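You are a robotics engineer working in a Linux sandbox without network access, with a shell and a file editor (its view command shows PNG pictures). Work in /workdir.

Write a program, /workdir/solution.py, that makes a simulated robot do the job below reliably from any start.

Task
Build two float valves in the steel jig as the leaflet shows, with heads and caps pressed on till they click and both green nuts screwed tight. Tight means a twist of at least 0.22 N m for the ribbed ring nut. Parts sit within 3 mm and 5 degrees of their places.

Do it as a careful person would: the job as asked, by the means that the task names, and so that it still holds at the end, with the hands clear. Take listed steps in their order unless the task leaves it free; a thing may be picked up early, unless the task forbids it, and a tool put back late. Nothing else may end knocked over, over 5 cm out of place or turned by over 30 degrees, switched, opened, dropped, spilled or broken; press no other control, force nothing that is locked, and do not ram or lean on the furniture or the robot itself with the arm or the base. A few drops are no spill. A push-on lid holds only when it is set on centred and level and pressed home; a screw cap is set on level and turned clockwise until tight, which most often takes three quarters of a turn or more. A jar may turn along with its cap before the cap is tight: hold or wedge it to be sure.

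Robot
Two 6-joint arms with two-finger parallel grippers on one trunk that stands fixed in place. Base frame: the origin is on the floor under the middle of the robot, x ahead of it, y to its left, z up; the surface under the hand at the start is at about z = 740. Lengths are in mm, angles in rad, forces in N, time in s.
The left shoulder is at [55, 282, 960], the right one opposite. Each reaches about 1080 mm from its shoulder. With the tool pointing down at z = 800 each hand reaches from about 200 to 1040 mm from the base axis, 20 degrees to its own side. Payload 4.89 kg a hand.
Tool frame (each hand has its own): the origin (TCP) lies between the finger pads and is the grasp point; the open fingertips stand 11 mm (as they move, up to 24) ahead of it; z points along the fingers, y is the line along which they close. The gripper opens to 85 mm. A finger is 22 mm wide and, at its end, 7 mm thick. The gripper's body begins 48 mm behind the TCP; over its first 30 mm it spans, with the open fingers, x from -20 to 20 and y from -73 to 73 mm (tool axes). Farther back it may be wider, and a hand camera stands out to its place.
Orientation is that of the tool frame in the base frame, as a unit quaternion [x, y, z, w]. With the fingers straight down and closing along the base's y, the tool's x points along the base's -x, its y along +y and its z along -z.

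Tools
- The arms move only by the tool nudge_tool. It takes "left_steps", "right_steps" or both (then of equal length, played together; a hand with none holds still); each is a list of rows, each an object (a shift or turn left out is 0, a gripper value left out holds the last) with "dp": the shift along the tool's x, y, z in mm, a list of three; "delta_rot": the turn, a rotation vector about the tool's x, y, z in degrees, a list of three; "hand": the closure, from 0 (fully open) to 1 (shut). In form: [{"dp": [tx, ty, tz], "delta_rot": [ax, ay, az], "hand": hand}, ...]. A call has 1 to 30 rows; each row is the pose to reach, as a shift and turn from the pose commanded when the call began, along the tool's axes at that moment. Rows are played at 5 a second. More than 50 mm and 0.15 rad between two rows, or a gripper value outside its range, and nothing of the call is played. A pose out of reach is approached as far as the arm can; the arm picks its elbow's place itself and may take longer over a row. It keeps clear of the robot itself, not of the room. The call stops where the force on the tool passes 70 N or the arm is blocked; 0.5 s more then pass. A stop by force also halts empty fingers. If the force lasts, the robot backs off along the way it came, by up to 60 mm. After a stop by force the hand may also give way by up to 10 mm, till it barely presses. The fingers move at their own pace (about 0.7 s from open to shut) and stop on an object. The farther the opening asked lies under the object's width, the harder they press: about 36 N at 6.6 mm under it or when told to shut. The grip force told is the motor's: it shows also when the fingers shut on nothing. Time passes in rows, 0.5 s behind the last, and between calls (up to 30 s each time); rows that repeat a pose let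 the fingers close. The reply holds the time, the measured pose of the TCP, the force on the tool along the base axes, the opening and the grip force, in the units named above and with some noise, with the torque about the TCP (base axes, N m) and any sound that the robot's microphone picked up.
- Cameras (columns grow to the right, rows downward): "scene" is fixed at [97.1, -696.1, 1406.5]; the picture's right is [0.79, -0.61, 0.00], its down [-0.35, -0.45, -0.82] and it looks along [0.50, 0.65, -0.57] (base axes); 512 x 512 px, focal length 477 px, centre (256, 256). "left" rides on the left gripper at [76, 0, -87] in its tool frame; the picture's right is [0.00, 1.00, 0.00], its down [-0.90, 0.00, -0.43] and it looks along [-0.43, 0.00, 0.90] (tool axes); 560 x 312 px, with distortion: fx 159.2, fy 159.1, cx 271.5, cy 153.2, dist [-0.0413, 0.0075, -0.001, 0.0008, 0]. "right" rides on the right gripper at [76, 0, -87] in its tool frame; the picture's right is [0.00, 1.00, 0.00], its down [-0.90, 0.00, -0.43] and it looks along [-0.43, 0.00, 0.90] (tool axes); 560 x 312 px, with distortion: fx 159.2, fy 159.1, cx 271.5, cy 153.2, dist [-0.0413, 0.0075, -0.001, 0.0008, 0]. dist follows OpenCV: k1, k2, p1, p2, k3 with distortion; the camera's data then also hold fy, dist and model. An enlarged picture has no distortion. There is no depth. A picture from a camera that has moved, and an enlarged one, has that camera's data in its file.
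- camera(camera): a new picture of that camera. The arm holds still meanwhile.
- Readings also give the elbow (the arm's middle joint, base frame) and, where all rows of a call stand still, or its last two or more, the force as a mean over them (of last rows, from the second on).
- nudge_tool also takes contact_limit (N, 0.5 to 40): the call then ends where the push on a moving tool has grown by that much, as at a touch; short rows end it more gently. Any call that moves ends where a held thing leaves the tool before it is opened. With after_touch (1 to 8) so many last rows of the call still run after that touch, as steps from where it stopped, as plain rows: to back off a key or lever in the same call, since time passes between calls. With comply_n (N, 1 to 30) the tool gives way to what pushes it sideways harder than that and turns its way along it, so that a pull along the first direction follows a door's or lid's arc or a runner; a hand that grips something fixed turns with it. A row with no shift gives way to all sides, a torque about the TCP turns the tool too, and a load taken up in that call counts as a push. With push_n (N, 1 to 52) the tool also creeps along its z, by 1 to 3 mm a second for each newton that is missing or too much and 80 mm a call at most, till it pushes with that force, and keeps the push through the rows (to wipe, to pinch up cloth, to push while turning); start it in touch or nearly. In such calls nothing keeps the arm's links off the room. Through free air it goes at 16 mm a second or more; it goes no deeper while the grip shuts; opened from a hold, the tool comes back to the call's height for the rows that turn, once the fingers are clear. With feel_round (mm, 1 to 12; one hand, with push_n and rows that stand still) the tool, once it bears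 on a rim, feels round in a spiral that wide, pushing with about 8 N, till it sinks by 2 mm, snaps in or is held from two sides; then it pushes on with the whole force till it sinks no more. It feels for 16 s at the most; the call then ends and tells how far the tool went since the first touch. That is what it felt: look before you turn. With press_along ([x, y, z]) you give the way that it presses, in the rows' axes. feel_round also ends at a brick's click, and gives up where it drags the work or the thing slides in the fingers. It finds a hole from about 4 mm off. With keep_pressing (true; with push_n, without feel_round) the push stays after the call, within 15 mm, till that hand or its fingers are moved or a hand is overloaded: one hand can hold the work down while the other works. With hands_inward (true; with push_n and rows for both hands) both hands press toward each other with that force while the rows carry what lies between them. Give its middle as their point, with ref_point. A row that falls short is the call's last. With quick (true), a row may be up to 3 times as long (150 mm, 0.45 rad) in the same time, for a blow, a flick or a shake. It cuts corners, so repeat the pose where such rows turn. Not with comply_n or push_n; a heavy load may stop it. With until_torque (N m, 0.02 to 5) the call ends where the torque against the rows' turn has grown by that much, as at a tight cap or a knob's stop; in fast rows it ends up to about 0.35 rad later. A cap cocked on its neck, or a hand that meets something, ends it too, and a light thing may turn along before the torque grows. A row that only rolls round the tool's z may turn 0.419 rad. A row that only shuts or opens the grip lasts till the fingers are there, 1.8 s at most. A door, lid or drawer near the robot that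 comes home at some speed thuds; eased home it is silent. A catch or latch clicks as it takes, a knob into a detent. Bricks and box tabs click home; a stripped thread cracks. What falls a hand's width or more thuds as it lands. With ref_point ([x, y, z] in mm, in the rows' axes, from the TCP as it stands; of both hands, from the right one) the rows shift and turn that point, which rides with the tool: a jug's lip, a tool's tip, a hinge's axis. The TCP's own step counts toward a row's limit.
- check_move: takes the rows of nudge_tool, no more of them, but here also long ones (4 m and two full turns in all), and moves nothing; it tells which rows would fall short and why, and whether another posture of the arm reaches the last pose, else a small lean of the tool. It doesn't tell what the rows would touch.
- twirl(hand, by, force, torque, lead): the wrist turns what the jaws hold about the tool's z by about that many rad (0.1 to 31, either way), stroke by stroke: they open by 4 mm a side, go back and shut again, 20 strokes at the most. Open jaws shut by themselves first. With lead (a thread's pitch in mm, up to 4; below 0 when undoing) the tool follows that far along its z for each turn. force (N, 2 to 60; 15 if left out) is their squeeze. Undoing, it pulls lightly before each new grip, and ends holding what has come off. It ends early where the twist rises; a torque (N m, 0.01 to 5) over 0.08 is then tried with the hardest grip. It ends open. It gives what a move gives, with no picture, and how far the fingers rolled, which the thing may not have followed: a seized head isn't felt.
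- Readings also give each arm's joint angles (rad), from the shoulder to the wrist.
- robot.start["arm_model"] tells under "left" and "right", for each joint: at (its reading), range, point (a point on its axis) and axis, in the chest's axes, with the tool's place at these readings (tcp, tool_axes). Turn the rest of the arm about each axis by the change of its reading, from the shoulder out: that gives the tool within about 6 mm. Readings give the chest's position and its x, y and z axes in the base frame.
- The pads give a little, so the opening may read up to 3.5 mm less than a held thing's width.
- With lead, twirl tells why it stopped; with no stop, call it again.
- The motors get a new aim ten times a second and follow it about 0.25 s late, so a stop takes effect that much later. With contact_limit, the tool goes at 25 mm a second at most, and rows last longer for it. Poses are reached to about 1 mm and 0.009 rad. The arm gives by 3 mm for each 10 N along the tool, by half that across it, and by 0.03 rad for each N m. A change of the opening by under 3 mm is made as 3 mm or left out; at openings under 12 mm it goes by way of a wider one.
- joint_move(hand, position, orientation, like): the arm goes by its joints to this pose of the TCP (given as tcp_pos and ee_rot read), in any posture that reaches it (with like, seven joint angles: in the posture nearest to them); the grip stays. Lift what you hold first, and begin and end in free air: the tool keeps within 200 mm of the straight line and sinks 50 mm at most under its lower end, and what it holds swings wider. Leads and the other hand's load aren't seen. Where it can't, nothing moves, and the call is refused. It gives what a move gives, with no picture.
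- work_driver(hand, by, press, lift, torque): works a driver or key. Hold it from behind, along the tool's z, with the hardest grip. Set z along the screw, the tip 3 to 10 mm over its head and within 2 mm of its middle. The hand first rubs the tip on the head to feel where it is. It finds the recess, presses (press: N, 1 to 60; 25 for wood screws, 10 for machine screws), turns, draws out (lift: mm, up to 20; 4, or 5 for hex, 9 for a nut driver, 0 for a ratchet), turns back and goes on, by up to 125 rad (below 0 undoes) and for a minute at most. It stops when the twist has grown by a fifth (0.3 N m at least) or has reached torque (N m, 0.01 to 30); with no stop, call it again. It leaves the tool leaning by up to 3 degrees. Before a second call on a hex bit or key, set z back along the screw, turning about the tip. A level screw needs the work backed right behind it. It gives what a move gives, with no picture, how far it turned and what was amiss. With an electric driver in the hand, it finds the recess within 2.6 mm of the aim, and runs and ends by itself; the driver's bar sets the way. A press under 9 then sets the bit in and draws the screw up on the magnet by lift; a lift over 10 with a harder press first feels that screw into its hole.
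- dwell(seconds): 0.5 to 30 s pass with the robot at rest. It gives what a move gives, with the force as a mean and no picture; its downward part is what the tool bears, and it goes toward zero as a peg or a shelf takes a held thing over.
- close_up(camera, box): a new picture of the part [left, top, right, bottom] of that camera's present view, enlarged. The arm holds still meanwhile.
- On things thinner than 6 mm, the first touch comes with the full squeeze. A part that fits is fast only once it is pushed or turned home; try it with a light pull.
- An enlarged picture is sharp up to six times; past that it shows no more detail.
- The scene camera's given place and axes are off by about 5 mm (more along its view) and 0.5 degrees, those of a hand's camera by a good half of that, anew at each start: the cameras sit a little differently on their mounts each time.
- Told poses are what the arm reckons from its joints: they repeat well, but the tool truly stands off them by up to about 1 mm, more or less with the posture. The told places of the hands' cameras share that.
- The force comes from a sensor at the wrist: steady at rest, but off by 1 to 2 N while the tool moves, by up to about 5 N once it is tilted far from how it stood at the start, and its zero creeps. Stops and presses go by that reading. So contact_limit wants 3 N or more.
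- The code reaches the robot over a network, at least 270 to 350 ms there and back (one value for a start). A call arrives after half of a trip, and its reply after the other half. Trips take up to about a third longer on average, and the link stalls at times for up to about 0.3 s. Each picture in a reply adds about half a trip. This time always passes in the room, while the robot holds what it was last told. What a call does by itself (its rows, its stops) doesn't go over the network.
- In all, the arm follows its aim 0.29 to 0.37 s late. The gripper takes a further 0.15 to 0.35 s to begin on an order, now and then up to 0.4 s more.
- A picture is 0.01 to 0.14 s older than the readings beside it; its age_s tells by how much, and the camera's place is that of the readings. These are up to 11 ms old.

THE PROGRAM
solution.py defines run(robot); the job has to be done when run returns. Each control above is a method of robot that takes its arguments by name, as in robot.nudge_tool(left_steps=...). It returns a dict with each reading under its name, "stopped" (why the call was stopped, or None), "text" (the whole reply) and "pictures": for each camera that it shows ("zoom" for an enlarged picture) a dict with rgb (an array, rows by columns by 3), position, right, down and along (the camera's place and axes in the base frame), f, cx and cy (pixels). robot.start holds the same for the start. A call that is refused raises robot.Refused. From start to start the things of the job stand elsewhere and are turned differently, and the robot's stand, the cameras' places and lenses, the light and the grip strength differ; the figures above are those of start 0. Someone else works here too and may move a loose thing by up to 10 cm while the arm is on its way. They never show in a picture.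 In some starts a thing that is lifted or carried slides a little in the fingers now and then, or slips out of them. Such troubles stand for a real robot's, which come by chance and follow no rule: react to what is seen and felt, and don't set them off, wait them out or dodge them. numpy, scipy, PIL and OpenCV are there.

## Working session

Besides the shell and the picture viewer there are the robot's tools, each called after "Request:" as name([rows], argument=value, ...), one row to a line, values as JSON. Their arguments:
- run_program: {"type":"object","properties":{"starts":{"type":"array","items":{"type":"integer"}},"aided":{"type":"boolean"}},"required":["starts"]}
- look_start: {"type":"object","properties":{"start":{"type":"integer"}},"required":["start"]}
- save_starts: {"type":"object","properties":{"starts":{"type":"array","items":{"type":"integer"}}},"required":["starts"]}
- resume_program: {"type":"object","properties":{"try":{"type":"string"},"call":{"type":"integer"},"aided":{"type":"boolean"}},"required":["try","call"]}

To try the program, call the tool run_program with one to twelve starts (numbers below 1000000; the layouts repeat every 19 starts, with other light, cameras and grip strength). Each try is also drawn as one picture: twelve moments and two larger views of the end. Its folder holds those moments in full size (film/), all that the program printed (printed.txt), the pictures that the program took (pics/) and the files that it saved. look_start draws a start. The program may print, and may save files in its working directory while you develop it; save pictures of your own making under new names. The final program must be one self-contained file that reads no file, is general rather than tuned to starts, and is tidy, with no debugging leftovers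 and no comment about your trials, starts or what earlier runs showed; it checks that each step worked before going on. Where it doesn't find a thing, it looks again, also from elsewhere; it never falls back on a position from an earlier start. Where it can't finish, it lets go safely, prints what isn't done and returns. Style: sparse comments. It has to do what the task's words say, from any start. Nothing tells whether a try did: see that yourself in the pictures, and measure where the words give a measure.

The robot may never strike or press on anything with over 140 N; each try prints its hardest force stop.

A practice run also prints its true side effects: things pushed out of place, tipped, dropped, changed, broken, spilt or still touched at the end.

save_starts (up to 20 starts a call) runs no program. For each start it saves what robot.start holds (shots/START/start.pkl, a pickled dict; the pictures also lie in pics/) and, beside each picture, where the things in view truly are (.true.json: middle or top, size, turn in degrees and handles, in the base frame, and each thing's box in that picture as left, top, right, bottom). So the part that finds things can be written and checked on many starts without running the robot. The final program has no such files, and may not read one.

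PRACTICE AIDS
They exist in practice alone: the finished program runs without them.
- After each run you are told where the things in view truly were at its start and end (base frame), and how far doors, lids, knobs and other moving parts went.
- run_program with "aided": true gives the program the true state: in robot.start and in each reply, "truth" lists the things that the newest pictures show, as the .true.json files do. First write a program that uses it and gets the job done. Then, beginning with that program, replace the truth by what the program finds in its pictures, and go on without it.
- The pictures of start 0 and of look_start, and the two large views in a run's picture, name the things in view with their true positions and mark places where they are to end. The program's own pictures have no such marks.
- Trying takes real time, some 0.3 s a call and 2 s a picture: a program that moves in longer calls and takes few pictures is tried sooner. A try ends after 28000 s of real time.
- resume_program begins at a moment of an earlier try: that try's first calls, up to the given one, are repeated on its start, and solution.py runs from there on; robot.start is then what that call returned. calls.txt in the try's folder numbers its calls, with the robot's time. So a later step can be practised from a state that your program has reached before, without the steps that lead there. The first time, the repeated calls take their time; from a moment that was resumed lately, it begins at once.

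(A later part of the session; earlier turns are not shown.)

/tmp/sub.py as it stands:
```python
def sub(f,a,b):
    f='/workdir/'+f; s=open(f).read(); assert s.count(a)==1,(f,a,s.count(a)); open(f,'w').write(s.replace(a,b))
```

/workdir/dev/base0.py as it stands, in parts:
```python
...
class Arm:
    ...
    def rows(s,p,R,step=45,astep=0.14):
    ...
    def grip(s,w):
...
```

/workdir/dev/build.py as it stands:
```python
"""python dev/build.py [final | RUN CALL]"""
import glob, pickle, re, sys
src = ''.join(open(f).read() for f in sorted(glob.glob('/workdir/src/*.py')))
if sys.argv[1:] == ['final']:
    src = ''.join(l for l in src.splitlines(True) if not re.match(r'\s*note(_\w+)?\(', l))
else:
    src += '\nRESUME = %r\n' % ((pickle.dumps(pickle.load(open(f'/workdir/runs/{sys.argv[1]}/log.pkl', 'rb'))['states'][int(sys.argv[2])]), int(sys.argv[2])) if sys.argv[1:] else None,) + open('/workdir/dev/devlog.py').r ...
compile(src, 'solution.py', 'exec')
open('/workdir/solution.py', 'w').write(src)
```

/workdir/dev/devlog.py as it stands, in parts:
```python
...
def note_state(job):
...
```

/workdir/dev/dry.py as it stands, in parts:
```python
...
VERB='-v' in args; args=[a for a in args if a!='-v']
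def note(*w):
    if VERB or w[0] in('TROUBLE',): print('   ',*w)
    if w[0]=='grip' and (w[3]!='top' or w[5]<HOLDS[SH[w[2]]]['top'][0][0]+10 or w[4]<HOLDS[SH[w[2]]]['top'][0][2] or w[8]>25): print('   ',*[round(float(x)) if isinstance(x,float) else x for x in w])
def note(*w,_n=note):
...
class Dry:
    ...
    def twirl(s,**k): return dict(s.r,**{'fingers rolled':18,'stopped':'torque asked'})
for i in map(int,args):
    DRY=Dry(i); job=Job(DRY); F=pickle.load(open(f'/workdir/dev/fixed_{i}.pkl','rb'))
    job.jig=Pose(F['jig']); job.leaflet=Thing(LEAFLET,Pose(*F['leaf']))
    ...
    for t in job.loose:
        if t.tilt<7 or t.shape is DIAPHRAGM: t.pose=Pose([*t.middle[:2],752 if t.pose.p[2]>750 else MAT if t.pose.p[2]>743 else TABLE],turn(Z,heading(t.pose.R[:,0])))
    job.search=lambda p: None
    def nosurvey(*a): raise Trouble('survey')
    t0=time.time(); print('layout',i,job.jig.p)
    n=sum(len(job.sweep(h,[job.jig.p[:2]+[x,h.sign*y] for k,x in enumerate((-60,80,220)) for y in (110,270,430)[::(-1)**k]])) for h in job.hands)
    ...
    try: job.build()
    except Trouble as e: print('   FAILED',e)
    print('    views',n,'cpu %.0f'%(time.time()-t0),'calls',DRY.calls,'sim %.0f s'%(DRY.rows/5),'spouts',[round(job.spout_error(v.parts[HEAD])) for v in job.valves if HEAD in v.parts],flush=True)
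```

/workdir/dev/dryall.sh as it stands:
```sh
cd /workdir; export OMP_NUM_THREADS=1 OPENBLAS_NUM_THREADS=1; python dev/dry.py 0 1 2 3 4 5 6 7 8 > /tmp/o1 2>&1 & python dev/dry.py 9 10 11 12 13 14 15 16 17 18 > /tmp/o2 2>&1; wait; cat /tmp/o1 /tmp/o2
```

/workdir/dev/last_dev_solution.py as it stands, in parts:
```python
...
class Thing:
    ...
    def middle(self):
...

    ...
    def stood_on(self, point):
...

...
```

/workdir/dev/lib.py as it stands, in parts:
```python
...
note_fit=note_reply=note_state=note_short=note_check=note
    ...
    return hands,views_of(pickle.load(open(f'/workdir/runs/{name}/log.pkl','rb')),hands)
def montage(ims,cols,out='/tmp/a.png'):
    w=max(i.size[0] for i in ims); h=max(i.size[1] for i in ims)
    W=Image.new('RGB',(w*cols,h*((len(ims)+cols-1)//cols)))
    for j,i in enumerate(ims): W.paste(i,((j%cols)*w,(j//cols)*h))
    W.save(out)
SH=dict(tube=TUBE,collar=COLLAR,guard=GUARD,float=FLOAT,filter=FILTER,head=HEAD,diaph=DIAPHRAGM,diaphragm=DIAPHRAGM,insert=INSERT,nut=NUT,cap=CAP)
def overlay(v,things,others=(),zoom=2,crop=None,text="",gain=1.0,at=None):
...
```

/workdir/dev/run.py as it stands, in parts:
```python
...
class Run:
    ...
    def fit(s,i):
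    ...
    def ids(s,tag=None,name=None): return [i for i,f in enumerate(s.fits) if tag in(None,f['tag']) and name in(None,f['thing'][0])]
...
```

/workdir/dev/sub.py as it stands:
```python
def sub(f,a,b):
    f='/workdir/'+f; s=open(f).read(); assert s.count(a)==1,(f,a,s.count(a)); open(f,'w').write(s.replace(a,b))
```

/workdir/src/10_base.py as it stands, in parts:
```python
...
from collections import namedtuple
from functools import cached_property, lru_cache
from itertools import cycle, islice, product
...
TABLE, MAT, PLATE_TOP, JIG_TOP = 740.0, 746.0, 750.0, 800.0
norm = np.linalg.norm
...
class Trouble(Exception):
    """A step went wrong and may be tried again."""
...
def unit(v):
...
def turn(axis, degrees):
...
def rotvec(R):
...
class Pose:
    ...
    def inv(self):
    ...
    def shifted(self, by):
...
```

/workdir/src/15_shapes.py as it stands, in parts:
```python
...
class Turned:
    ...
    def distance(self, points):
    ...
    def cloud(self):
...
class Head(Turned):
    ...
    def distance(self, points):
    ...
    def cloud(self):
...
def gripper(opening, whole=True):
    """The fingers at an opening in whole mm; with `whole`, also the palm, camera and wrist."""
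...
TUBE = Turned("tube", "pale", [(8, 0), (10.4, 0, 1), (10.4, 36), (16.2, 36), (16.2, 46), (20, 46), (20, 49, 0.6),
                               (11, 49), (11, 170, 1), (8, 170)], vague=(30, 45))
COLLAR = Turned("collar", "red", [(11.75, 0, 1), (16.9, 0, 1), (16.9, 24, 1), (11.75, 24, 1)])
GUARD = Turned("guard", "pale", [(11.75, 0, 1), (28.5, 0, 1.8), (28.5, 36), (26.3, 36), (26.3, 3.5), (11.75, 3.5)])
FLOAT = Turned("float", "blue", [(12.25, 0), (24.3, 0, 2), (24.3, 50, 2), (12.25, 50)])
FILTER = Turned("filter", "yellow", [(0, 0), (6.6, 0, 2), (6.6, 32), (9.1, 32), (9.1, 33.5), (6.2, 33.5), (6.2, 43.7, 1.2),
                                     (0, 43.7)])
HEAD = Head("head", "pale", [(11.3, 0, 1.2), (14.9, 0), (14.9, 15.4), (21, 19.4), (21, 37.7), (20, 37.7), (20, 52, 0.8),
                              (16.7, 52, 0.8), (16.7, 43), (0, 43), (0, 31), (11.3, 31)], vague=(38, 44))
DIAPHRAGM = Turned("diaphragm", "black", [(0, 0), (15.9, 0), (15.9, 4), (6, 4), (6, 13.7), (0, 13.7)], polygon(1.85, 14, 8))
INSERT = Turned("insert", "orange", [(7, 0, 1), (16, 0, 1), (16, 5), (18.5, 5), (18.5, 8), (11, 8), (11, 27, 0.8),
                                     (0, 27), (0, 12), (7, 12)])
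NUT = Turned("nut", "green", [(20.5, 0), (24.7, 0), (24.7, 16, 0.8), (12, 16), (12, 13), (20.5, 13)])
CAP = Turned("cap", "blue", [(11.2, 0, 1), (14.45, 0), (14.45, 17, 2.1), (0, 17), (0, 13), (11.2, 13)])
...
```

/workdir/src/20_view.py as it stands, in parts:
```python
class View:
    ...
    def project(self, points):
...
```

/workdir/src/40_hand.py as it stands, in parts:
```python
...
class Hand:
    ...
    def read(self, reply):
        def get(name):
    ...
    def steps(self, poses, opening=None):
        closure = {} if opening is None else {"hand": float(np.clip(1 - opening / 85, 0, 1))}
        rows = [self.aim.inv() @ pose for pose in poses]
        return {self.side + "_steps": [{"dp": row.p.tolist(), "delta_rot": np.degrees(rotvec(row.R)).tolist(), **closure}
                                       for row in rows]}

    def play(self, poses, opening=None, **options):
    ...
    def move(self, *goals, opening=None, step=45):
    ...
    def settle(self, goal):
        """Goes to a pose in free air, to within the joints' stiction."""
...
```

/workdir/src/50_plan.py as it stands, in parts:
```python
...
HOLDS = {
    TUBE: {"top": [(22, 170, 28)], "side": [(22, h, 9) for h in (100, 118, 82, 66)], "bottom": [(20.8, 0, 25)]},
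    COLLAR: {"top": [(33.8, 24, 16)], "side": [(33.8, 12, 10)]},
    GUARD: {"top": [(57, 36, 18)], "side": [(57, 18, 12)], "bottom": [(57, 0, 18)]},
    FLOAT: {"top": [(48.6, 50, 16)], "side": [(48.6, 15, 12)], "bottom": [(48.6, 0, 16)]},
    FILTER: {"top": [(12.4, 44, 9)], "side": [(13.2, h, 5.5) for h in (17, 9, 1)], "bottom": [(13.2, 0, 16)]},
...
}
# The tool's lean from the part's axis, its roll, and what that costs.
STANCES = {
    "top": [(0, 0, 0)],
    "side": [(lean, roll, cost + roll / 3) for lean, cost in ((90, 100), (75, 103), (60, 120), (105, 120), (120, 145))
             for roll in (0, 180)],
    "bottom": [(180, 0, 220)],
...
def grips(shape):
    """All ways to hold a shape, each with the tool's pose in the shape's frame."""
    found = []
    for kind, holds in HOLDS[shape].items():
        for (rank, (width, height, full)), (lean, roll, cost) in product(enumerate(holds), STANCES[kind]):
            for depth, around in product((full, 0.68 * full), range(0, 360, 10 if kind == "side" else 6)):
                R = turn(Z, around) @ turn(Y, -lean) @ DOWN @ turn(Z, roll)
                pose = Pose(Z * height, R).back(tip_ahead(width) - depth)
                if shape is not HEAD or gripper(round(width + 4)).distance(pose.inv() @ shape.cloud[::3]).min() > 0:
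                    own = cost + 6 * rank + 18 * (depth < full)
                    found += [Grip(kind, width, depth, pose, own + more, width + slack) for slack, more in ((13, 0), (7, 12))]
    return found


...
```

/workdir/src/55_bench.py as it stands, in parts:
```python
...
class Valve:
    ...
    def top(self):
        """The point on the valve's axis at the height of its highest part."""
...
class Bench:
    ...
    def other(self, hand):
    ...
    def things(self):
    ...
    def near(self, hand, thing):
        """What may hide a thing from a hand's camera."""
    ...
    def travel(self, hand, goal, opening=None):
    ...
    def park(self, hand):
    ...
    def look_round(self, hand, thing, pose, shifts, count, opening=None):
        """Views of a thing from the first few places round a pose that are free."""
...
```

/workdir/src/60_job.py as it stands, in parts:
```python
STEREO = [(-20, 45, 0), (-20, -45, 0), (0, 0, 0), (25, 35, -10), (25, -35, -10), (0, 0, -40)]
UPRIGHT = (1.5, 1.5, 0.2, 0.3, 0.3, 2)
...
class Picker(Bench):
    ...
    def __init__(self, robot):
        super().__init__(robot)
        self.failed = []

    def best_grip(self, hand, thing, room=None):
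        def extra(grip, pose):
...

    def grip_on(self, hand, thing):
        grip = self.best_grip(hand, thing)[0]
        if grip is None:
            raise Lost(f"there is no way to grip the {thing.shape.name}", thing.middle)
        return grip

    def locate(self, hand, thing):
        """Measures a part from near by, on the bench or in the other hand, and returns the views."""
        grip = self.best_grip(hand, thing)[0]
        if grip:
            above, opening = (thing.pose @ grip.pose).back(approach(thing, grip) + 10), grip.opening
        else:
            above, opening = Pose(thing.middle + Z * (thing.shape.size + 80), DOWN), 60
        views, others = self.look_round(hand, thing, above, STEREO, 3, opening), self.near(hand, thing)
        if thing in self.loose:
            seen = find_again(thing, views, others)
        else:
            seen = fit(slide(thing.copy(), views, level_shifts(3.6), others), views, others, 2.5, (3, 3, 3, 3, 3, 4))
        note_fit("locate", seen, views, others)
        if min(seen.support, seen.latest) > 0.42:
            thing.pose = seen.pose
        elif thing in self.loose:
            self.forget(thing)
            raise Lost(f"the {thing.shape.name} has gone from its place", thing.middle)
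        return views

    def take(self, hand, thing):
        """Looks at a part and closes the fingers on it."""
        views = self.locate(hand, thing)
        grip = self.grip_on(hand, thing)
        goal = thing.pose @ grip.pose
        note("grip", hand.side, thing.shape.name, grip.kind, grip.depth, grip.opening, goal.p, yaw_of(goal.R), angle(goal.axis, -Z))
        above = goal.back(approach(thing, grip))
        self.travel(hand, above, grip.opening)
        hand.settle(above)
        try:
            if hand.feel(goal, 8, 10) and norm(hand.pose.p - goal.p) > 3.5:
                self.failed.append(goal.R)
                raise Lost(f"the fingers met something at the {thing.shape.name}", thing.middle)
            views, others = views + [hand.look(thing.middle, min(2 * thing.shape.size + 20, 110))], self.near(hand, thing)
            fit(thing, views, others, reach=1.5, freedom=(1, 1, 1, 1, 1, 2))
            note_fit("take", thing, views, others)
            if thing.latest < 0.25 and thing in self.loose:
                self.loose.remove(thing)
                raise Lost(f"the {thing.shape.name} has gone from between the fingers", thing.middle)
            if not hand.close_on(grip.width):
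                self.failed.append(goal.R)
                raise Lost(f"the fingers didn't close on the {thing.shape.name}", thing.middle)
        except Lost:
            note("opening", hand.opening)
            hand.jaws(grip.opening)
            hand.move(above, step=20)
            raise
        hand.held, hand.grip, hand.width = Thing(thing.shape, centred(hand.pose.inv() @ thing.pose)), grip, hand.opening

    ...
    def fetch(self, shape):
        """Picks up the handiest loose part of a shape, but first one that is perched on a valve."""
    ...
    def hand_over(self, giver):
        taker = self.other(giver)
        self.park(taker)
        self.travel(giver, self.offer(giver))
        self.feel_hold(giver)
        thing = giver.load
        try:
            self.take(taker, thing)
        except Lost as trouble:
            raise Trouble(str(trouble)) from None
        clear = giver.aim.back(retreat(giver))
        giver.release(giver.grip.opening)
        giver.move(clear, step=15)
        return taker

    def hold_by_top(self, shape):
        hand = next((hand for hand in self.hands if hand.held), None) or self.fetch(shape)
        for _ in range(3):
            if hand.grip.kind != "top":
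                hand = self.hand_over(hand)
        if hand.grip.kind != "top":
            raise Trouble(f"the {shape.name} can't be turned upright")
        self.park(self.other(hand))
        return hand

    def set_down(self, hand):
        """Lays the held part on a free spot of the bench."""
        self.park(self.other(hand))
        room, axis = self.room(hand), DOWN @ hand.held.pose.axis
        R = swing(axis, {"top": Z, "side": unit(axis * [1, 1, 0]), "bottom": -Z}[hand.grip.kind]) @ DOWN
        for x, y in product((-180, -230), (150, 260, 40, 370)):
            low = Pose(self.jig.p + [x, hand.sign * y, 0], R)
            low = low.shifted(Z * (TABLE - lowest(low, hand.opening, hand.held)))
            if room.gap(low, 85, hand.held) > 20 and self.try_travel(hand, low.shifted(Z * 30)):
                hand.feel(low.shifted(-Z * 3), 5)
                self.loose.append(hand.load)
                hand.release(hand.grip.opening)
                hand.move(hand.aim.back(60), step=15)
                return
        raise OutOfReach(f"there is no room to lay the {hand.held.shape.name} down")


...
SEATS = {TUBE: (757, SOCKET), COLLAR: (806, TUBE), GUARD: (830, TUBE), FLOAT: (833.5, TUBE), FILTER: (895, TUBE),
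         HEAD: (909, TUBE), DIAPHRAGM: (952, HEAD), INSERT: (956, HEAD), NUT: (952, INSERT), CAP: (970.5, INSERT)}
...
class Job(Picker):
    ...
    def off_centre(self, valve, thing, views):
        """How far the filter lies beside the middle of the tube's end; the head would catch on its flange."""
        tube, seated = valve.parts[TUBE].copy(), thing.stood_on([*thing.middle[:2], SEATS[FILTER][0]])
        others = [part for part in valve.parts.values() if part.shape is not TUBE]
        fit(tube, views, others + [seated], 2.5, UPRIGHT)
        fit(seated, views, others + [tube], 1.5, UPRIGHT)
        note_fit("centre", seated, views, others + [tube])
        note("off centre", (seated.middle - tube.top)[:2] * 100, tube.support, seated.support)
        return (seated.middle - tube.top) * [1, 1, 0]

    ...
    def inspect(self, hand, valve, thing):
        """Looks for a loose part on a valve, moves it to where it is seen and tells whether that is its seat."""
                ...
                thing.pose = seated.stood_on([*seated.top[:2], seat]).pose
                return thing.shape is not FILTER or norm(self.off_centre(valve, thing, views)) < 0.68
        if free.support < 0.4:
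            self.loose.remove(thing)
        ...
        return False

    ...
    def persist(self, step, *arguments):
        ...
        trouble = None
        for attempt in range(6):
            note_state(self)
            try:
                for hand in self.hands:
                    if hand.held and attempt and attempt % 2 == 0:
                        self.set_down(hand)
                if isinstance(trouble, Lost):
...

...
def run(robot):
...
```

```bash
cd /workdir; cat src/25_fit.py; cat dev/t_centre.py
```

```text
class Thing:
    def __init__(self, shape, pose):
        self.shape, self.pose = shape, pose
        self.support = self.expected = self.latest = 0

    @property
    def middle(self):
        return self.pose @ self.shape.middle

    @property
    def top(self):
        return self.pose @ (Z * self.shape.height)

    @property
    def cloud(self):
        return self.pose @ self.shape.cloud

    @property
    def tilt(self):
        return angle(self.pose.axis, Z)

    @property
    def yaw(self):
        return heading(self.pose.R[:, 0])

    def copy(self):
        return Thing(self.shape, self.pose)

    def stood_on(self, point):
        return Thing(self.shape, Pose(point, turn(Z, self.yaw)))

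    def distance(self, points):
        return self.shape.distance(self.pose.inv() @ points)

    def neighbours(self, things):
        return [other for other in things if other is not self and other.distance(self.middle) < self.shape.size + 50]

    def nearest(self, points, rays, begin, step):
        """How near to the body, or how deep into it, each ray from a point comes."""
        along = dot(self.middle - points, rays)
        half = np.sqrt(np.maximum(self.shape.size ** 2 + along ** 2 - norm(self.middle - points, axis=1) ** 2, 0))
        first = np.maximum(along - half, begin)
        meets = along + half > first
        gaps = np.full(len(points), np.inf)
        if meets.any():
            back = self.pose.inv()
            steps = first[meets, None] + np.arange(0, (along + half - first)[meets].max(), step)
            local = (back @ points[meets])[:, None] + (rays[meets] @ back.R.T)[:, None] * steps[..., None]
            gaps[meets] = self.shape.distance(local.astype(np.float32)).min(1)
        return gaps


class Edges:
    """The edges of a thing that a view should show."""

    def __init__(self, thing, view, others):
        self.thing, self.view = thing, view
        eye = view.camera.p
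        rows = thing.shape.edges(thing.pose.inv() @ eye)
        rows = rows[view.shows(thing.pose @ rows[:, :3], 5)]
        fingers = Thing(gripper(round(view.opening), False), view.tool)
        for body, depth, step in [(thing, -0.35, 1), (fingers, 0.8, 4)] + [(other, 0.3, 2) for other in others]:
            points = thing.pose @ rows[:, :3]
            rows = rows[body.nearest(points, unit(eye - points), 0.5, step) > depth]
        self.points, self.tangents, outward, self.play = rows[:, :3], rows[:, 3:6], rows[:, 6:9], rows[:, 9]
        points = thing.pose @ self.points
        across = unit(np.cross(points - eye, self.tangents @ thing.pose.R.T))
        side = np.sign(dot(across, outward @ thing.pose.R.T))
        across *= np.where(side < 0, -1, 1)[:, None]
        beside = points + across
        self.outline = (side != 0) & (thing.nearest(beside, unit(beside - eye), -2 * thing.shape.size, 1.5) > 0)
        self.across = across @ thing.pose.R

    def __len__(self):
        return len(self.points)

    def contrast(self, shifts):
        """How plainly the edges show, for each shift of the thing."""
        view, pose = self.view, self.thing.pose
        points = pose @ self.points + shifts[:, None]
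        inner, outer = (view.project(points + k * self.across @ pose.R.T) for k in (-0.9, 0.9))
        step = norm(sample(view.tones, inner) - sample(view.tones, outer), axis=-1)
        share = view.share(self.thing.shape.colour)
        drop = np.maximum(sample(share, inner) - sample(share, outer), 0)
        return (step / (step + 0.1) + drop * self.outline).sum(1)

    def match(self, reach):
        """Looks for each edge up to `reach` mm beside its place."""
        view, pose = self.view, self.thing.pose
        points = pose @ self.points
        pixels = view.project(points)
        along = unit(view.project(pose @ (self.points + 0.1 * self.tangents)) - pixels)
        normals = along[:, ::-1] * [1, -1]
        scale = dot(view.project(pose @ (self.points + self.across)) - pixels, normals)
        self.normals, self.scale = normals * np.sign(scale)[:, None], np.maximum(np.abs(scale), 0.2)
        self.width = np.maximum(reach * self.scale, 1.8)
        offsets = np.arange(-np.ceil(self.width.max()) - 3, np.ceil(self.width.max()) + 4)
        lines = pixels[:, None] + self.normals[:, None] * offsets[:, None]
        tones = sum(sample(view.tones, lines + k * along[:, None]) for k in (-1.5, 0, 1.5)) / 3
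        steps = norm(tones[:, 2:] - tones[:, :-2], axis=-1)
        before, step, after = steps[:, :-2], steps[:, 1:-1], steps[:, 2:]
        share = sample(view.share(self.thing.shape.colour), lines)
        inside = np.maximum(share[:, :-4], share[:, 1:-3])
        drop = np.clip(inside - share[:, 4:], 0, 1)
        fitting = np.where(self.outline[:, None], 0.15 + 0.25 * inside + 0.6 * drop, 1)
        offsets = offsets[2:-2] + np.clip((after - before) / (2 * np.maximum(2 * step - before - after, 1e-6)), -1, 1)
        plain = ramp(step, 0.012, 0.05) * (step >= before) * (step > after)
        merit = plain * fitting * step / (step + 0.08) * np.exp(-(offsets / self.width[:, None]) ** 2)
        best = np.arange(len(points)), merit.argmax(1)
        self.goals = pixels + self.normals * offsets[best][:, None]
        self.trust = plain[best] * np.sqrt(fitting[best]) * (np.abs(offsets[best]) < 1.3 * self.width)

    def misses(self):
        return dot(self.goals - self.view.project(self.thing.pose @ self.points), self.normals)

    def equations(self):
        """Weighted misses, and how they change with the thing's pose and with the camera's."""
        camera, points = self.view.camera, self.thing.pose @ self.points
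        local = camera.inv() @ points
        pull = np.c_[self.normals, -dot(self.normals, local[:, :2]) / local[:, 2]] * self.view.f / local[:, 2:]
        world = pull @ camera.R.T
        misses = self.misses()
        weights = self.trust / np.hypot(0.35, self.play * self.scale) / (1 + (2.2 * misses / self.width) ** 2)
        weights *= 0.4 / np.sqrt(1 + len(self) / 200)
        slopes = np.c_[world, np.cross(points - self.thing.middle, world), -pull, -np.cross(local, pull)]
        return slopes * weights[:, None], misses * weights

    def support(self):
        near = np.exp(-(self.misses() / np.hypot(1.1, 2 * self.play * self.scale)) ** 2) * self.trust
        weights = np.where(self.outline, 1, 0.5)
        return near @ weights, weights.sum()


def slide(thing, views, shifts, others=()):
    """Moves a thing by that one of the shifts which suits the views best."""
    seen = [edges for edges in (Edges(thing, view, others) for view in views) if len(edges)]
    if seen:
        thing.pose = thing.pose.shifted(shifts[sum(edges.contrast(shifts) for edges in seen).argmax()])
    return thing


def plainness(thing, views, others, usual=0.6):
    """How much plainer than usual a thing's edges show, in sum."""
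    seen = [Edges(thing, view, others) for view in views]
    return sum(edges.contrast(np.zeros((1, 3)))[0] - usual * len(edges) for edges in seen if len(edges))


def grid(*spans):
    return np.stack(np.meshgrid(*spans), -1).reshape(-1, len(spans)).astype(float)


def level_shifts(reach):
    span = np.arange(-reach, reach + 0.1, 1.2)
    return grid(span, span, [0])


def fit(thing, views, others=(), reach=5, freedom=(10, 10, 10, 20, 20, 20), frame=np.eye(3), remount=None):
    """Moves a thing till its edges lie on those in the views. `freedom` tells in mm and degrees
    how far it may be off along the axes of `frame`; `remount` also adjusts that hand's camera."""
    firmness = 1 / np.r_[freedom[:3], np.radians(freedom[3:]), [3] * 3, np.radians([0.4] * 3)]
    axes = np.eye(12)
    axes[:3, :3] = axes[3:6, 3:6] = frame.T
    count = 12 if remount else 6
    prior = (firmness[:, None] * axes)[:count, :count]
    moved, seen = np.zeros(count), []
    reaches = [reach] + [r for r in (9, 6, 4, 2.5, 1.5) if r <= reach] + [0.9, 0.9]
    for stage, reach in enumerate(reaches):
        if stage % 2 == 0:
            seen = [edges for edges in (Edges(thing, view, others) for view in views) if len(edges) > 8]
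        if not seen:
            thing.support = thing.latest = 0
            return thing
        for edges in seen:
            edges.match(reach)
        for _ in range(3):
            slopes, misses = (np.concatenate(part) for part in zip(*(edges.equations() for edges in seen)))
            slopes = slopes[:, :count]
            step = np.linalg.solve(slopes.T @ slopes + prior.T @ prior, slopes.T @ misses - prior.T @ prior @ moved)
            moved += step
            thing.pose = thing.pose.turned(spin(step[3:6]), thing.middle).shifted(step[:3])
            if remount:
                remount.mount = remount.mount @ Pose(step[6:9], spin(step[9:]))
    found, expected = np.transpose([edges.support() for edges in seen])
    thing.expected = expected.sum()
    thing.support, thing.latest = found.sum() / (thing.expected + 5), found[-1] / (expected[-1] + 5)
    return thing
exec(open('/workdir/dev/run.py').read())
def off(f,tube,V,O):
    O=[o for o in O if o is not tube and o is not f]
    tube=tube.copy(); f=f.stood_on([*f.middle[:2],895])
    fit(tube,V,O+[f],2.5,UPRIGHT); fit(f,V,O+[tube],1.5,UPRIGHT)
    a=(f.middle-tube.top)[:2]
    return f"{a.round(2)} |{norm(a):.2f}| s {tube.support:.2f} {f.support:.2f}"
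for name in sys.argv[1:]:
    R=Run(name)
    for i in (R.ids('centre','filter') or R.ids('inspect','filter')):
        f,V,O=R.fit(i)
        tube=min((o for o in O if o.shape is TUBE),key=lambda o:norm(o.top-f.top))
        print(name,i,len(V),round(tube.top[1]),off(f,tube,V,O))
```

```bash
cd /workdir; python - <<'EOF'
exec(open('/workdir/dev/run.py').read())
A=Run('046_start61'); B=Run('046_start75')
ia=A.ids('centre'); ib=B.ids('centre')
print([(i,len(A.fits[i]['views']),round(A.fits[i]['support'],2)) for i in ia][:12]); print([(i,len(B.fits[i]['views']),round(B.fits[i]['support'],2)) for i in ib])
def tl(R,i,k=0,box=None):
    t,V,O=R.fit(i); v=V[k]; tube=O[-1]
    im=overlay(v,[t,tube],O[:-1],zoom=3,text=f'{R.name} {i}')
    u,w=v.project(tube.top)[:2] if hasattr(v,'project') else (280,156)
    im=np.array(im); u=int(u*3); w=int(w*3)
    return im[max(w-300,0):w+240,max(u-280,0):u+280]
st=[i for i in ia if len(A.fits[i]['views'])>1]; sb=[i for i in ib if len(B.fits[i]['views'])>1]
T=[tl(A,ia[ia.index(st[0])-1]),tl(A,st[0],0),tl(A,st[0],1),tl(B,ib[ib.index(sb[1])-1]),tl(B,ib[ib.index(sb[1])-3]),tl(B,sb[1],0)]
T=[cv2.copyMakeBorder(t,0,540-t.shape[0],0,560-t.shape[1],0) for t in T]
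Image.fromarray(np.vstack([np.hstack(T[:3]),np.hstack(T[3:])])).save('/tmp/a.png')
EOF
```

```text
[(44, 1, np.float64(0.66)), (45, 1, np.float64(0.66)), (46, 1, np.float64(0.69)), (47, 1, np.float64(0.68)), (49, 2, np.float64(0.8)), (54, 1, np.float64(0.65)), (55, 1, np.float64(0.64)), (56, 1, np.float64(0.62)), (57, 1, np.float64(0.66)), (59, 2, np.float64(0.75)), (64, 1, np.float64(0.64)), (65, 1, np.float64(0.64))]
[(47, 1, np.float64(0.64)), (48, 1, np.float64(0.62)), (50, 2, np.float64(0.8)), (55, 1, np.float64(0.43)), (56, 1, np.float64(0.43)), (57, 1, np.float64(0.67)), (58, 1, np.float64(0.43)), (59, 1, np.float64(0.66)), (60, 1, np.float64(0.67)), (61, 1, np.float64(0.42)), (62, 1, np.float64(0.42)), (64, 2, np.float64(0.82)), (69, 1, np.float64(0.62)), (70, 1, np.float64(0.63)), (71, 1, np.float64(0.58)), (72, 1, np.float64(0.61)), (74, 2, np.float64(0.78))]
```

View /tmp/a.png

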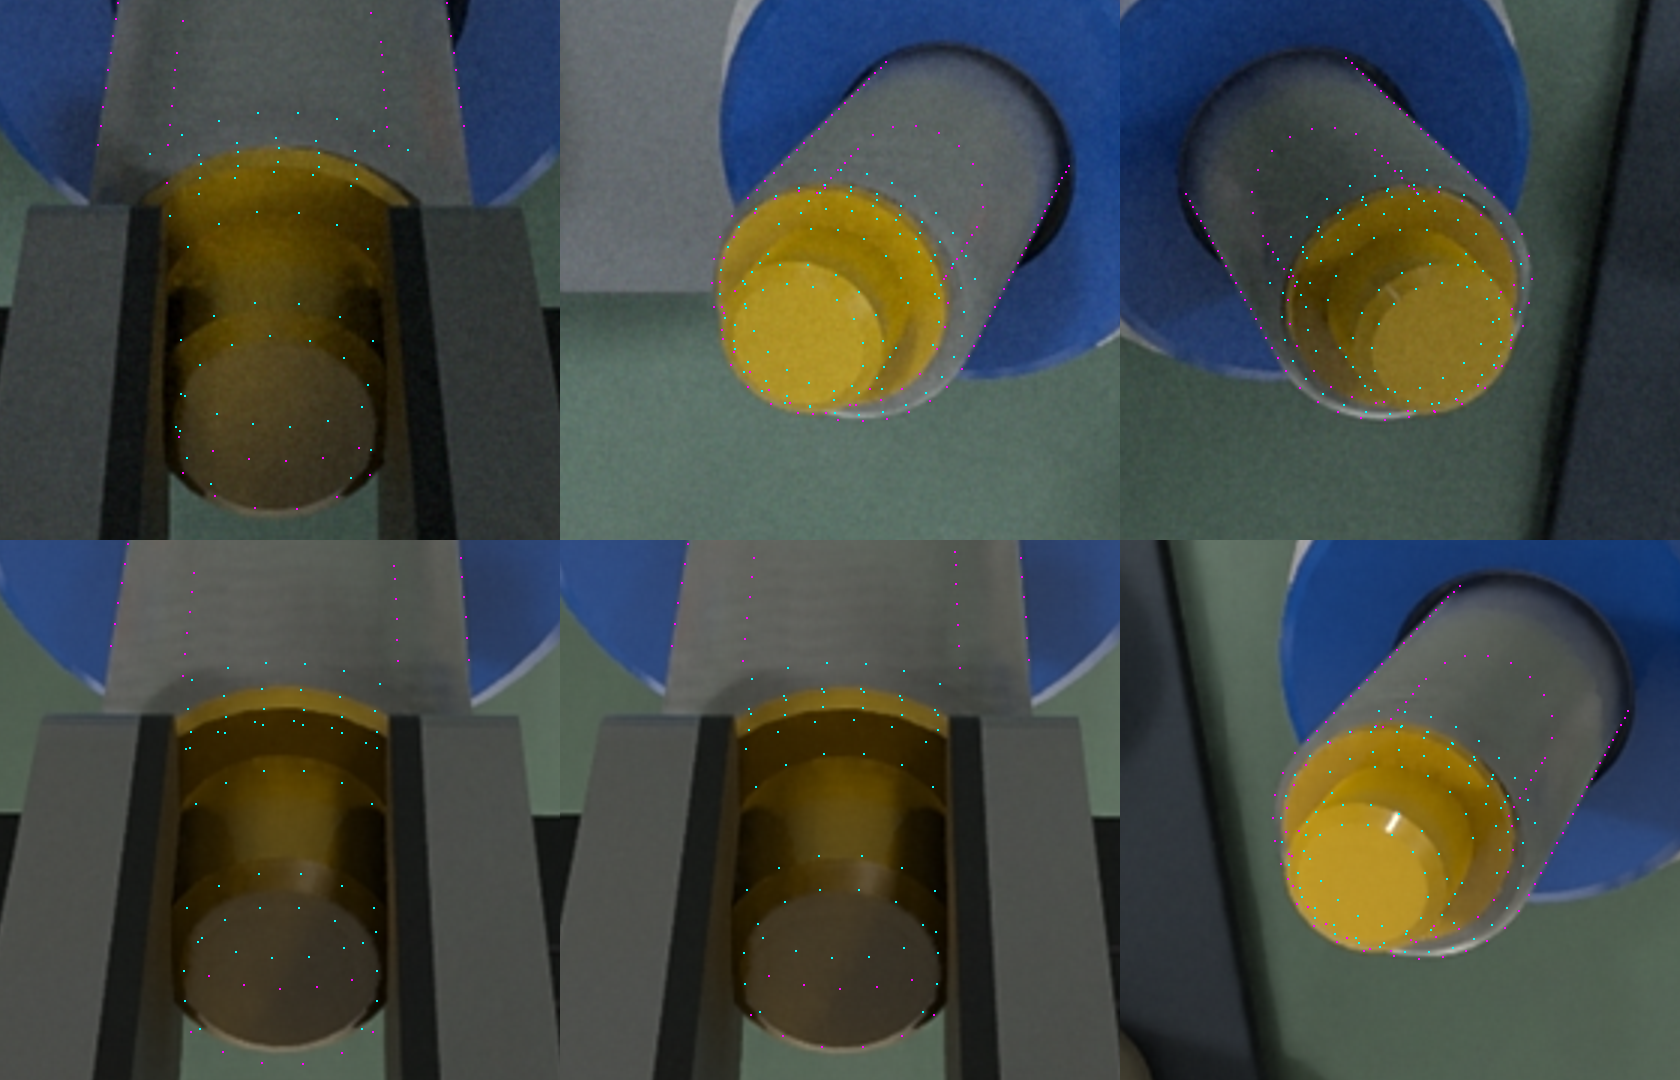

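```bash
cd /workdir; cat > /tmp/t.py <<'EOF'
exec(open('/workdir/dev/run.py').read())
np.set_printoptions(precision=2,suppress=True,linewidth=220,sign=' ')
for name in sys.argv[1:]:
    R=Run(name); ids=R.ids('centre','filter'); out=[]
    for k,i in enumerate(ids):
        nxt=k+1<len(ids) and len(R.fits[ids[k+1]]['views'])>1
        if len(R.fits[i]['views'])==1 and not nxt: continue
        f,V,O=R.fit(i); tube=O[-1]; O=O[:-1]
        old=(f.middle-tube.top)[:2]
        c=[fit(f.stood_on([*tube.top[:2]+[dx,0],895]),V,O+[tube],1.5,UPRIGHT) for dx in (-0.8,0,0.8)]
        b=max(c,key=lambda t:t.support)
        print(name[-2:],len(V),old,round(R.fits[i]['support'],2),'->',(b.middle-tube.top)[:2],round(b.support,2),end=' || ' if len(V)==1 else '\n')
EOF
python /tmp/t.py 046_start58 046_start73 046_start75 046_start61
```

```text
58 1 [-0.09 -0.32] 0.6 -> [-0.1  -0.27] 0.62 || 58 2 [-0.08 -0.53] 0.83 -> [-0.08 -0.53] 0.83
58 1 [ 0.29 -0.21] 0.42 -> [-0.88 -0.15] 0.63 || 58 2 [-0.69 -0.51] 0.78 -> [-0.68 -0.5 ] 0.78
58 1 [ 0.22  0.07] 0.6 -> [ 0.21  0.06] 0.6 || 58 2 [ 0.23 -0.21] 0.74 -> [ 0.24 -0.21] 0.73
73 1 [-0.19  0.  ] 0.48 -> [ 1.68 -0.14] 0.65 || 73 2 [ 0.56 -0.38] 0.73 -> [ 0.55 -0.38] 0.73
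73 1 [ 0.74 -0.14] 0.64 -> [ 0.72 -0.21] 0.64 || 73 2 [ 0.86 -0.41] 0.79 -> [ 0.84 -0.41] 0.79
73 1 [ 0.05 -0.02] 0.47 -> [-0.8  -0.36] 0.65 || 73 2 [-0.87 -0.56] 0.8 -> [-0.87 -0.57] 0.82
73 1 [ 0.15 -0.02] 0.64 -> [ 0.09 -0.03] 0.64 || 73 2 [-0.14 -0.36] 0.79 -> [-0.18 -0.33] 0.8
75 1 [-0.12  0.12] 0.62 -> [-0.14  0.18] 0.61 || 75 2 [-0.46 -0.22] 0.8 -> [-0.45 -0.21] 0.8
75 1 [ 0.4   0.15] 0.42 -> [-0.78  0.17] 0.67 || 75 2 [-0.93  0.1 ] 0.82 -> [-0.92  0.1 ] 0.83
75 1 [-0.24  0.07] 0.61 -> [-0.28  0.1 ] 0.61 || 75 2 [-0.13  0.43] 0.78 -> [-0.14  0.42] 0.78
61 1 [-0.24 -0.25] 0.68 -> [-0.24 -0.19] 0.69 || 61 2 [-0.61 -0.41] 0.8 -> [-0.61 -0.41] 0.8
61 1 [-0.28 -0.28] 0.66 -> [-0.29 -0.28] 0.66 || 61 2 [-0.62 -0.46] 0.75 -> [-0.62 -0.45] 0.75
61 1 [-0.34  0.23] 0.66 -> [-0.36  0.2 ] 0.66 || 61 2 [-0.85  0.15] 0.81 -> [-0.84  0.15] 0.82
61 1 [-0.2   0.25] 0.62 -> [-0.17  0.23] 0.62 || 61 2 [-0.78  0.17] 0.75 -> [-0.77  0.16] 0.75
61 1 [-0.05  0.01] 0.64 -> [-0.03  0.02] 0.64 || 61 2 [-0.77 -0.08] 0.79 -> [-0.76 -0.08] 0.79
61 1 [ 0.38  0.1 ] 0.58 -> [ 0.13  0.24] 0.58 || 61 2 [ 0.08 -0.1 ] 0.77 -> [ 0.08 -0.11] 0.77
61 1 [ 0.16  0.11] 0.62 -> [ 0.15  0.05] 0.63 || 61 4 [ 0.36 -0.16] 0.76 -> [ 0.35 -0.15] 0.76
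```

```bash
cd /workdir; python - <<'EOF'
exec(open('/workdir/dev/sub.py').read())
f='src/60_job.py'
sub(f,'''        fit(seated, views, others + [tube], 1.5, UPRIGHT)
        note_fit("centre"''','''        guesses = [seated.stood_on([*tube.top[:2] + [ahead, 0], SEATS[FILTER][0]]) for ahead in (-0.8, 0, 0.8)]
        seated = max((fit(guess, views, others + [tube], 1.5, UPRIGHT) for guess in guesses), key=lambda seen: seen.support)
        note_fit("centre"''')
sub(f,'''                return thing.shape is not FILTER or norm(self.off_centre(valve, thing, views)) < 0.68
''','''                return thing.shape is not FILTER or norm(self.off_centre(valve, thing, views)) < 0.68 or self.attempt > 2
''')
sub(f,'''        for attempt in range(6):
            note_state(self)
            try:
                for hand in self.hands:
                    if hand.held and attempt and attempt % 2 == 0:
''','''        for self.attempt in range(8):
            note_state(self)
            try:
                for hand in self.hands:
                    if hand.held and self.attempt and self.attempt % 2 == 0:
''')
sub(f,'''        self.failed = []

''','''        self.failed, self.attempt = [], 0

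''')
sub(f,'''        hand = next((hand for hand in self.hands if hand.held), None) or self.fetch(shape)
        for _ in range(3):
            if hand.grip.kind != "top":
                hand = self.hand_over(hand)
        if hand.grip.kind != "top":
            raise Trouble(f"the {shape.name} can't be turned upright")
        self.park(self.other(hand))
        return hand
''','''        for _ in range(6):
            hand = next((hand for hand in self.hands if hand.held), None) or self.fetch(shape)
            if hand.grip.kind == "top":
                self.park(self.other(hand))
                return hand
            if hand.grip.kind == "slant":
                self.set_down(hand)
            else:
                self.hand_over(hand)
        raise Trouble(f"the {shape.name} can't be turned upright")
''')
sub(f,'''        giver.move(clear, step=15)
        return taker
''','''        giver.move(clear, step=15)
''')
sub(f,'''{"top": Z, "side": unit(axis * [1, 1, 0]), "bottom": -Z}[hand.grip.kind]''','''{"side": unit(axis * [1, 1, 0]), "bottom": -Z}.get(hand.grip.kind, Z)''')
sub(f,'''        views, others = self.look_round(hand, thing, above, STEREO, 3, opening), self.near(hand, thing)
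''','''        with self.avoiding(above):
            views, others = self.look_round(hand, thing, above, STEREO, 3, opening), self.near(hand, thing)
''')
sub(f,'''        self.travel(hand, above, grip.opening)
        hand.settle(above)
        try:
''','''        with self.avoiding(above):
            self.travel(hand, above, grip.opening)
        hand.settle(above)
        try:
''')
sub(f,'''    def grip_on(self, hand, thing):''','''    @contextmanager
    def avoiding(self, pose):
        """Makes grips like this pose dearer if there is no way to it."""
        try:
            yield
        except OutOfReach:
            self.failed.append(pose.R)
            raise

    def grip_on(self, hand, thing):''')
sub('src/10_base.py','from functools import','from contextlib import contextmanager\nfrom functools import')
f='src/50_plan.py'
sub(f,'''# The tool's lean from''','''for flat in COLLAR, GUARD, FLOAT, DIAPHRAGM, INSERT, NUT, CAP:
    HOLDS[flat]["slant"] = HOLDS[flat]["top"]
# The tool's lean from''')
sub(f,'''    "top": [(0, 0, 0)],
''','''    "top": [(0, 0, 0)],
    "slant": [(lean, roll, 62 + lean) for lean in (12, 24) for roll in (0, 180)],
''')
sub(f,'''range(0, 360, 10 if kind == "side" else 6)''','''range(0, 360, 10 if kind in ("side", "slant") else 6)''')
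sub(f,'''                if shape is not HEAD or gripper(round(width + 4)).distance(pose.inv() @ shape.cloud[::3]).min() > 0:
''','''                plain = shape is not HEAD and kind != "slant"
                if plain or gripper(round(width + 4)).distance(pose.inv() @ shape.cloud[::3]).min() > 0:
''')
f='src/40_hand.py'
sub(f,'''        rows = [self.aim.inv() @ pose for pose in poses]
        return {self.side + "_steps": [{"dp": row.p.tolist(), "delta_rot": np.degrees(rotvec(row.R)).tolist(), **closure}
                                       for row in rows]}
''','''        rows, turned = [], np.zeros(3)
        for row in (self.aim.inv() @ pose for pose in poses):
            short = np.degrees(rotvec(row.R))
            turned = min(short, short - 360 * unit(short), key=lambda vector: norm(vector - turned))
            rows.append({"dp": row.p.tolist(), "delta_rot": turned.tolist(), **closure})
        return {self.side + "_steps": rows}
''')
EOF
sed -n 1,12p src/30_find.py; grep -n "def " src/30_find.py; cat dev/lib.py | head -40
```

```text
def find_board(image, origin, step, halves, yaws, open_back=False):
    """How well a bright rectangle fits into a level map at best, and the pose of its middle."""
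    count = int(norm(halves) / step) + 6
    cells = grid(*[np.arange(-count, count + 1) * step] * 2).reshape(2 * count + 1, -1, 2)
    best = 0, None
    for yaw in yaws:
        local = cells @ turn(Z, yaw)[:2, :2]
        beyond = (np.abs(local) - halves).max(-1)
        inside, outside = beyond < 0, (beyond > 0) & (beyond < 15) & ((local[..., 0] < halves[0]) | (not open_back))
        kernel = inside / inside.sum() - outside / outside.sum()
3:def find_board(image, origin, step, halves, yaws, open_back=False):
19:def find_jig(view):
30:def calibrate(hand, views, jig):
49:    def __init__(self, views, images, low, high):
62:    def vote(self, points, weights):
71:    def places(self, mask):
75:def find_leaflet(views, low, high):
85:def find_holders(views, low, high, parts):
104:def spread(points, count):
114:def probes(shape):
127:def guesses(shape, hull, seeds, rng):
129:    def rate(R, places):
169:def alike(a, b):
174:def flipped(thing, views):
179:def stood_up(thing, views):
184:def spout_turned(head, views):
195:def seam(ring, views):
205:def pinned(disc, views):
218:def leaning(tube, leaflet):
228:def best_fit(things, views, others=(), reach=5):
230:    def fitted(thing):
233:    def merit(thing):
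252:def find_again(thing, views, others):
268:def views_of_thing(thing, views, count=5):
277:def overlap(a, b):
282:def evidence(view, colour, fixed):
291:def candidates(shape, count, hull, views, fixed, rng):
305:def find_parts(wanted, views, low, high, fixed, enough):
import sys,glob,pickle,time
sys.path.insert(0,'/workdir')
from tr import truth
def note(*a): pass
def note_view(v,p): v.picture=p
note_fit=note_reply=note_state=note_short=note_check=note
exec(''.join(open(f).read()+'\n' for f in sorted(glob.glob('/workdir/src/*.py'))),globals())
np.set_printoptions(precision=2, suppress=True, linewidth=200)
def survey_log(i):
    return pickle.load(open(glob.glob(f'/workdir/runs/01[123]_start{i}/log.pkl')[0],'rb'))
from PIL import Image, ImageDraw
class FakeHand:
    def __init__(s,side): s.side=side; s.mount=MOUNT; s.balance=np.ones(3); s.opening=85; s.shift=np.zeros(3); s.sign=1 if side=='left' else -1
def views_of(L,hands):
    out=[]
    for l in L:
        h=hands[l['side']]; h.opening=l.get('opening',85); v=View(l['pic'],h); v.tag=l['tag']; v.log=l; out.append(v)
    return out
def survey_views(i):
    hands={s:FakeHand(s) for s in ('left','right')}
    V=views_of(survey_log(i),hands)
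    for v in V:
        if v.tag=='mid': v.hand.balance=v.white_balance()
    return hands,V
def run_views(name,start):
    hands,_=survey_views(start)
    return hands,views_of(pickle.load(open(f'/workdir/runs/{name}/log.pkl','rb')),hands)
def montage(ims,cols,out='/tmp/a.png'):
    w=max(i.size[0] for i in ims); h=max(i.size[1] for i in ims)
    W=Image.new('RGB',(w*cols,h*((len(ims)+cols-1)//cols)))
    for j,i in enumerate(ims): W.paste(i,((j%cols)*w,(j//cols)*h))
    W.save(out)
SH=dict(tube=TUBE,collar=COLLAR,guard=GUARD,float=FLOAT,filter=FILTER,head=HEAD,diaph=DIAPHRAGM,diaphragm=DIAPHRAGM,insert=INSERT,nut=NUT,cap=CAP)
def overlay(v,things,others=(),zoom=2,crop=None,text="",gain=1.0,at=None):
    im=Image.fromarray(np.clip(v.rgb*gain,0,255).astype(np.uint8)).resize((int(v.size[0]*zoom),int(v.size[1]*zoom)),Image.BICUBIC); d=ImageDraw.Draw(im)
    for t in things:
        e=Edges(t,v,[o for o in others if o is not t])
        for (x,y),o in zip((v.project(t.pose@e.points)+0.5)*zoom-0.5,e.outline):
            d.rectangle([round(x),round(y),round(x)+(zoom>1.2),round(y)+(zoom>1.2)],fill=(255,0,255) if o else (0,255,255))
    if crop:
```

```bash
cd /workdir; python - <<'EOF'
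exec(open('/workdir/dev/sub.py').read())
f='dev/dry.py'
sub(f,'''for i in map(int,args):
    DRY=Dry(i);''','''def scramble(job,seed):
    rng=np.random.default_rng(seed)
    for t in job.loose:
        if rng.random()<0.45 or (t.shape is TUBE and 10<t.tilt<80): continue
        for _ in range(30):
            R=turn(Z,rng.uniform(0,360))@t.pose.R
            if t.shape in(TUBE,FILTER,HEAD) and rng.random()<0.4: R=turn(Z,rng.uniform(0,360))@turn(Y,{TUBE:86,FILTER:85,HEAD:80}[t.shape])@turn(Z,rng.choice([-130,130]))
            elif t.shape not in(TUBE,FILTER,HEAD) and t.tilt<30: R=turn(Z,rng.uniform(0,360))@turn(Y,rng.uniform(5,23 if t.shape is DIAPHRAGM else 14)*(rng.random()<0.35))
            a=rng.uniform(0,7); p=t.middle+rng.uniform(0,100)*np.array([np.cos(a),np.sin(a),0])
            n=Thing(t.shape,Pose(p-R@t.shape.middle,R)); n.pose=n.pose.shifted(Z*(MAT-n.cloud[:,2].min()))
            on_plate=(np.abs(n.cloud[:,:2]-job.jig.p[:2])<[64,119]).all(1).any()
            if not on_plate and min(o.distance(n.cloud).min() for o in job.things() if o is not t)>12 and job.leaflet.distance(n.middle+Z*60)>50 and (job.leaflet.pose.inv()@n.middle)[2]>0: t.pose=n.pose; break
for seed in map(int,args):
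    i=seed%19
    DRY=Dry(i);''')
sub(f,'''        if t.tilt<7 or t.shape is DIAPHRAGM: t.pose''','''        if t.shape is DIAPHRAGM and 750.5<t.middle[2]<757 and t.pose.p[2]>741 and abs(t.middle[2]-753)>1.2:
            t.pose=Pose([*t.middle[:2],747],turn(X,-22*np.sign(job.jig.p[1]-t.middle[1])))
        elif t.tilt<7 or t.shape is DIAPHRAGM: t.pose''')
sub(f,'''    job.search=lambda p: None
''','''    if seed>=19: scramble(job,seed)
    job.search=lambda p: None
''')
sub(f,"print('layout',i,job.jig.p)","print('layout',seed,i,job.jig.p)")
sub(f,"print('   FAILED',e)","print('   FAILED',e,[(t.shape.name,(t.middle-job.jig.p*[1,1,0]).round(),round(t.tilt)) for t in job.loose if t.shape.name in str(e)])")
sub(f,"HOLDS[SH[w[2]]]['top'][0][2] or w[8]>25)","HOLDS[SH[w[2]]]['top'][0][2] or w[8]>25) and (VERB or w[3]=='slant')")
EOF
cat > dev/dryn.sh <<'EOF'
cd /workdir; export OMP_NUM_THREADS=1 OPENBLAS_NUM_THREADS=1; python dev/dry.py $(seq $1 2 $2) > /tmp/o1 2>&1 & python dev/dry.py $(seq $(($1+1)) 2 $2) > /tmp/o2 2>&1; wait
cat /tmp/o1 /tmp/o2 | awk '/^layout/{h=$2" "$3; next} /views/{n++; c=$4>c?$4:c; next} {print h, $0} END{print n " done; max cpu " c}' | sed 's/array//g; s/  */ /g' | uniq -c | cut -c1-220
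EOF
time bash dev/dryn.sh 0 37
```

```text
      1 22 3 slow way ('left', [([581., 120., 923.]), ([581., 120., 923.]), ([485., -90., 960.])]) 16
      1 3 3 slow way ('left', [([581., 120., 923.]), ([581., 120., 923.]), ([485., -90., 960.])]) 18
      1 5 5 slow way ('left', [([705., 161., 997.]), ([535., -40., 997.]), ([535., -40., 960.])]) 4
      1 7 7 grip right diaphragm slant 5 24 [ 559.66 -236.72 778.36] 90 2
      1 9 9 grip right diaphragm slant 5 24 [ 576.09 -270.74 776.94] -34 23
      1 38 done; max cpu 41
real	6m42.455s
user	13m14.907s
sys	0m0.765s
```

```bash
cd /workdir; python dev/build.py
```

```text
(no output)
```

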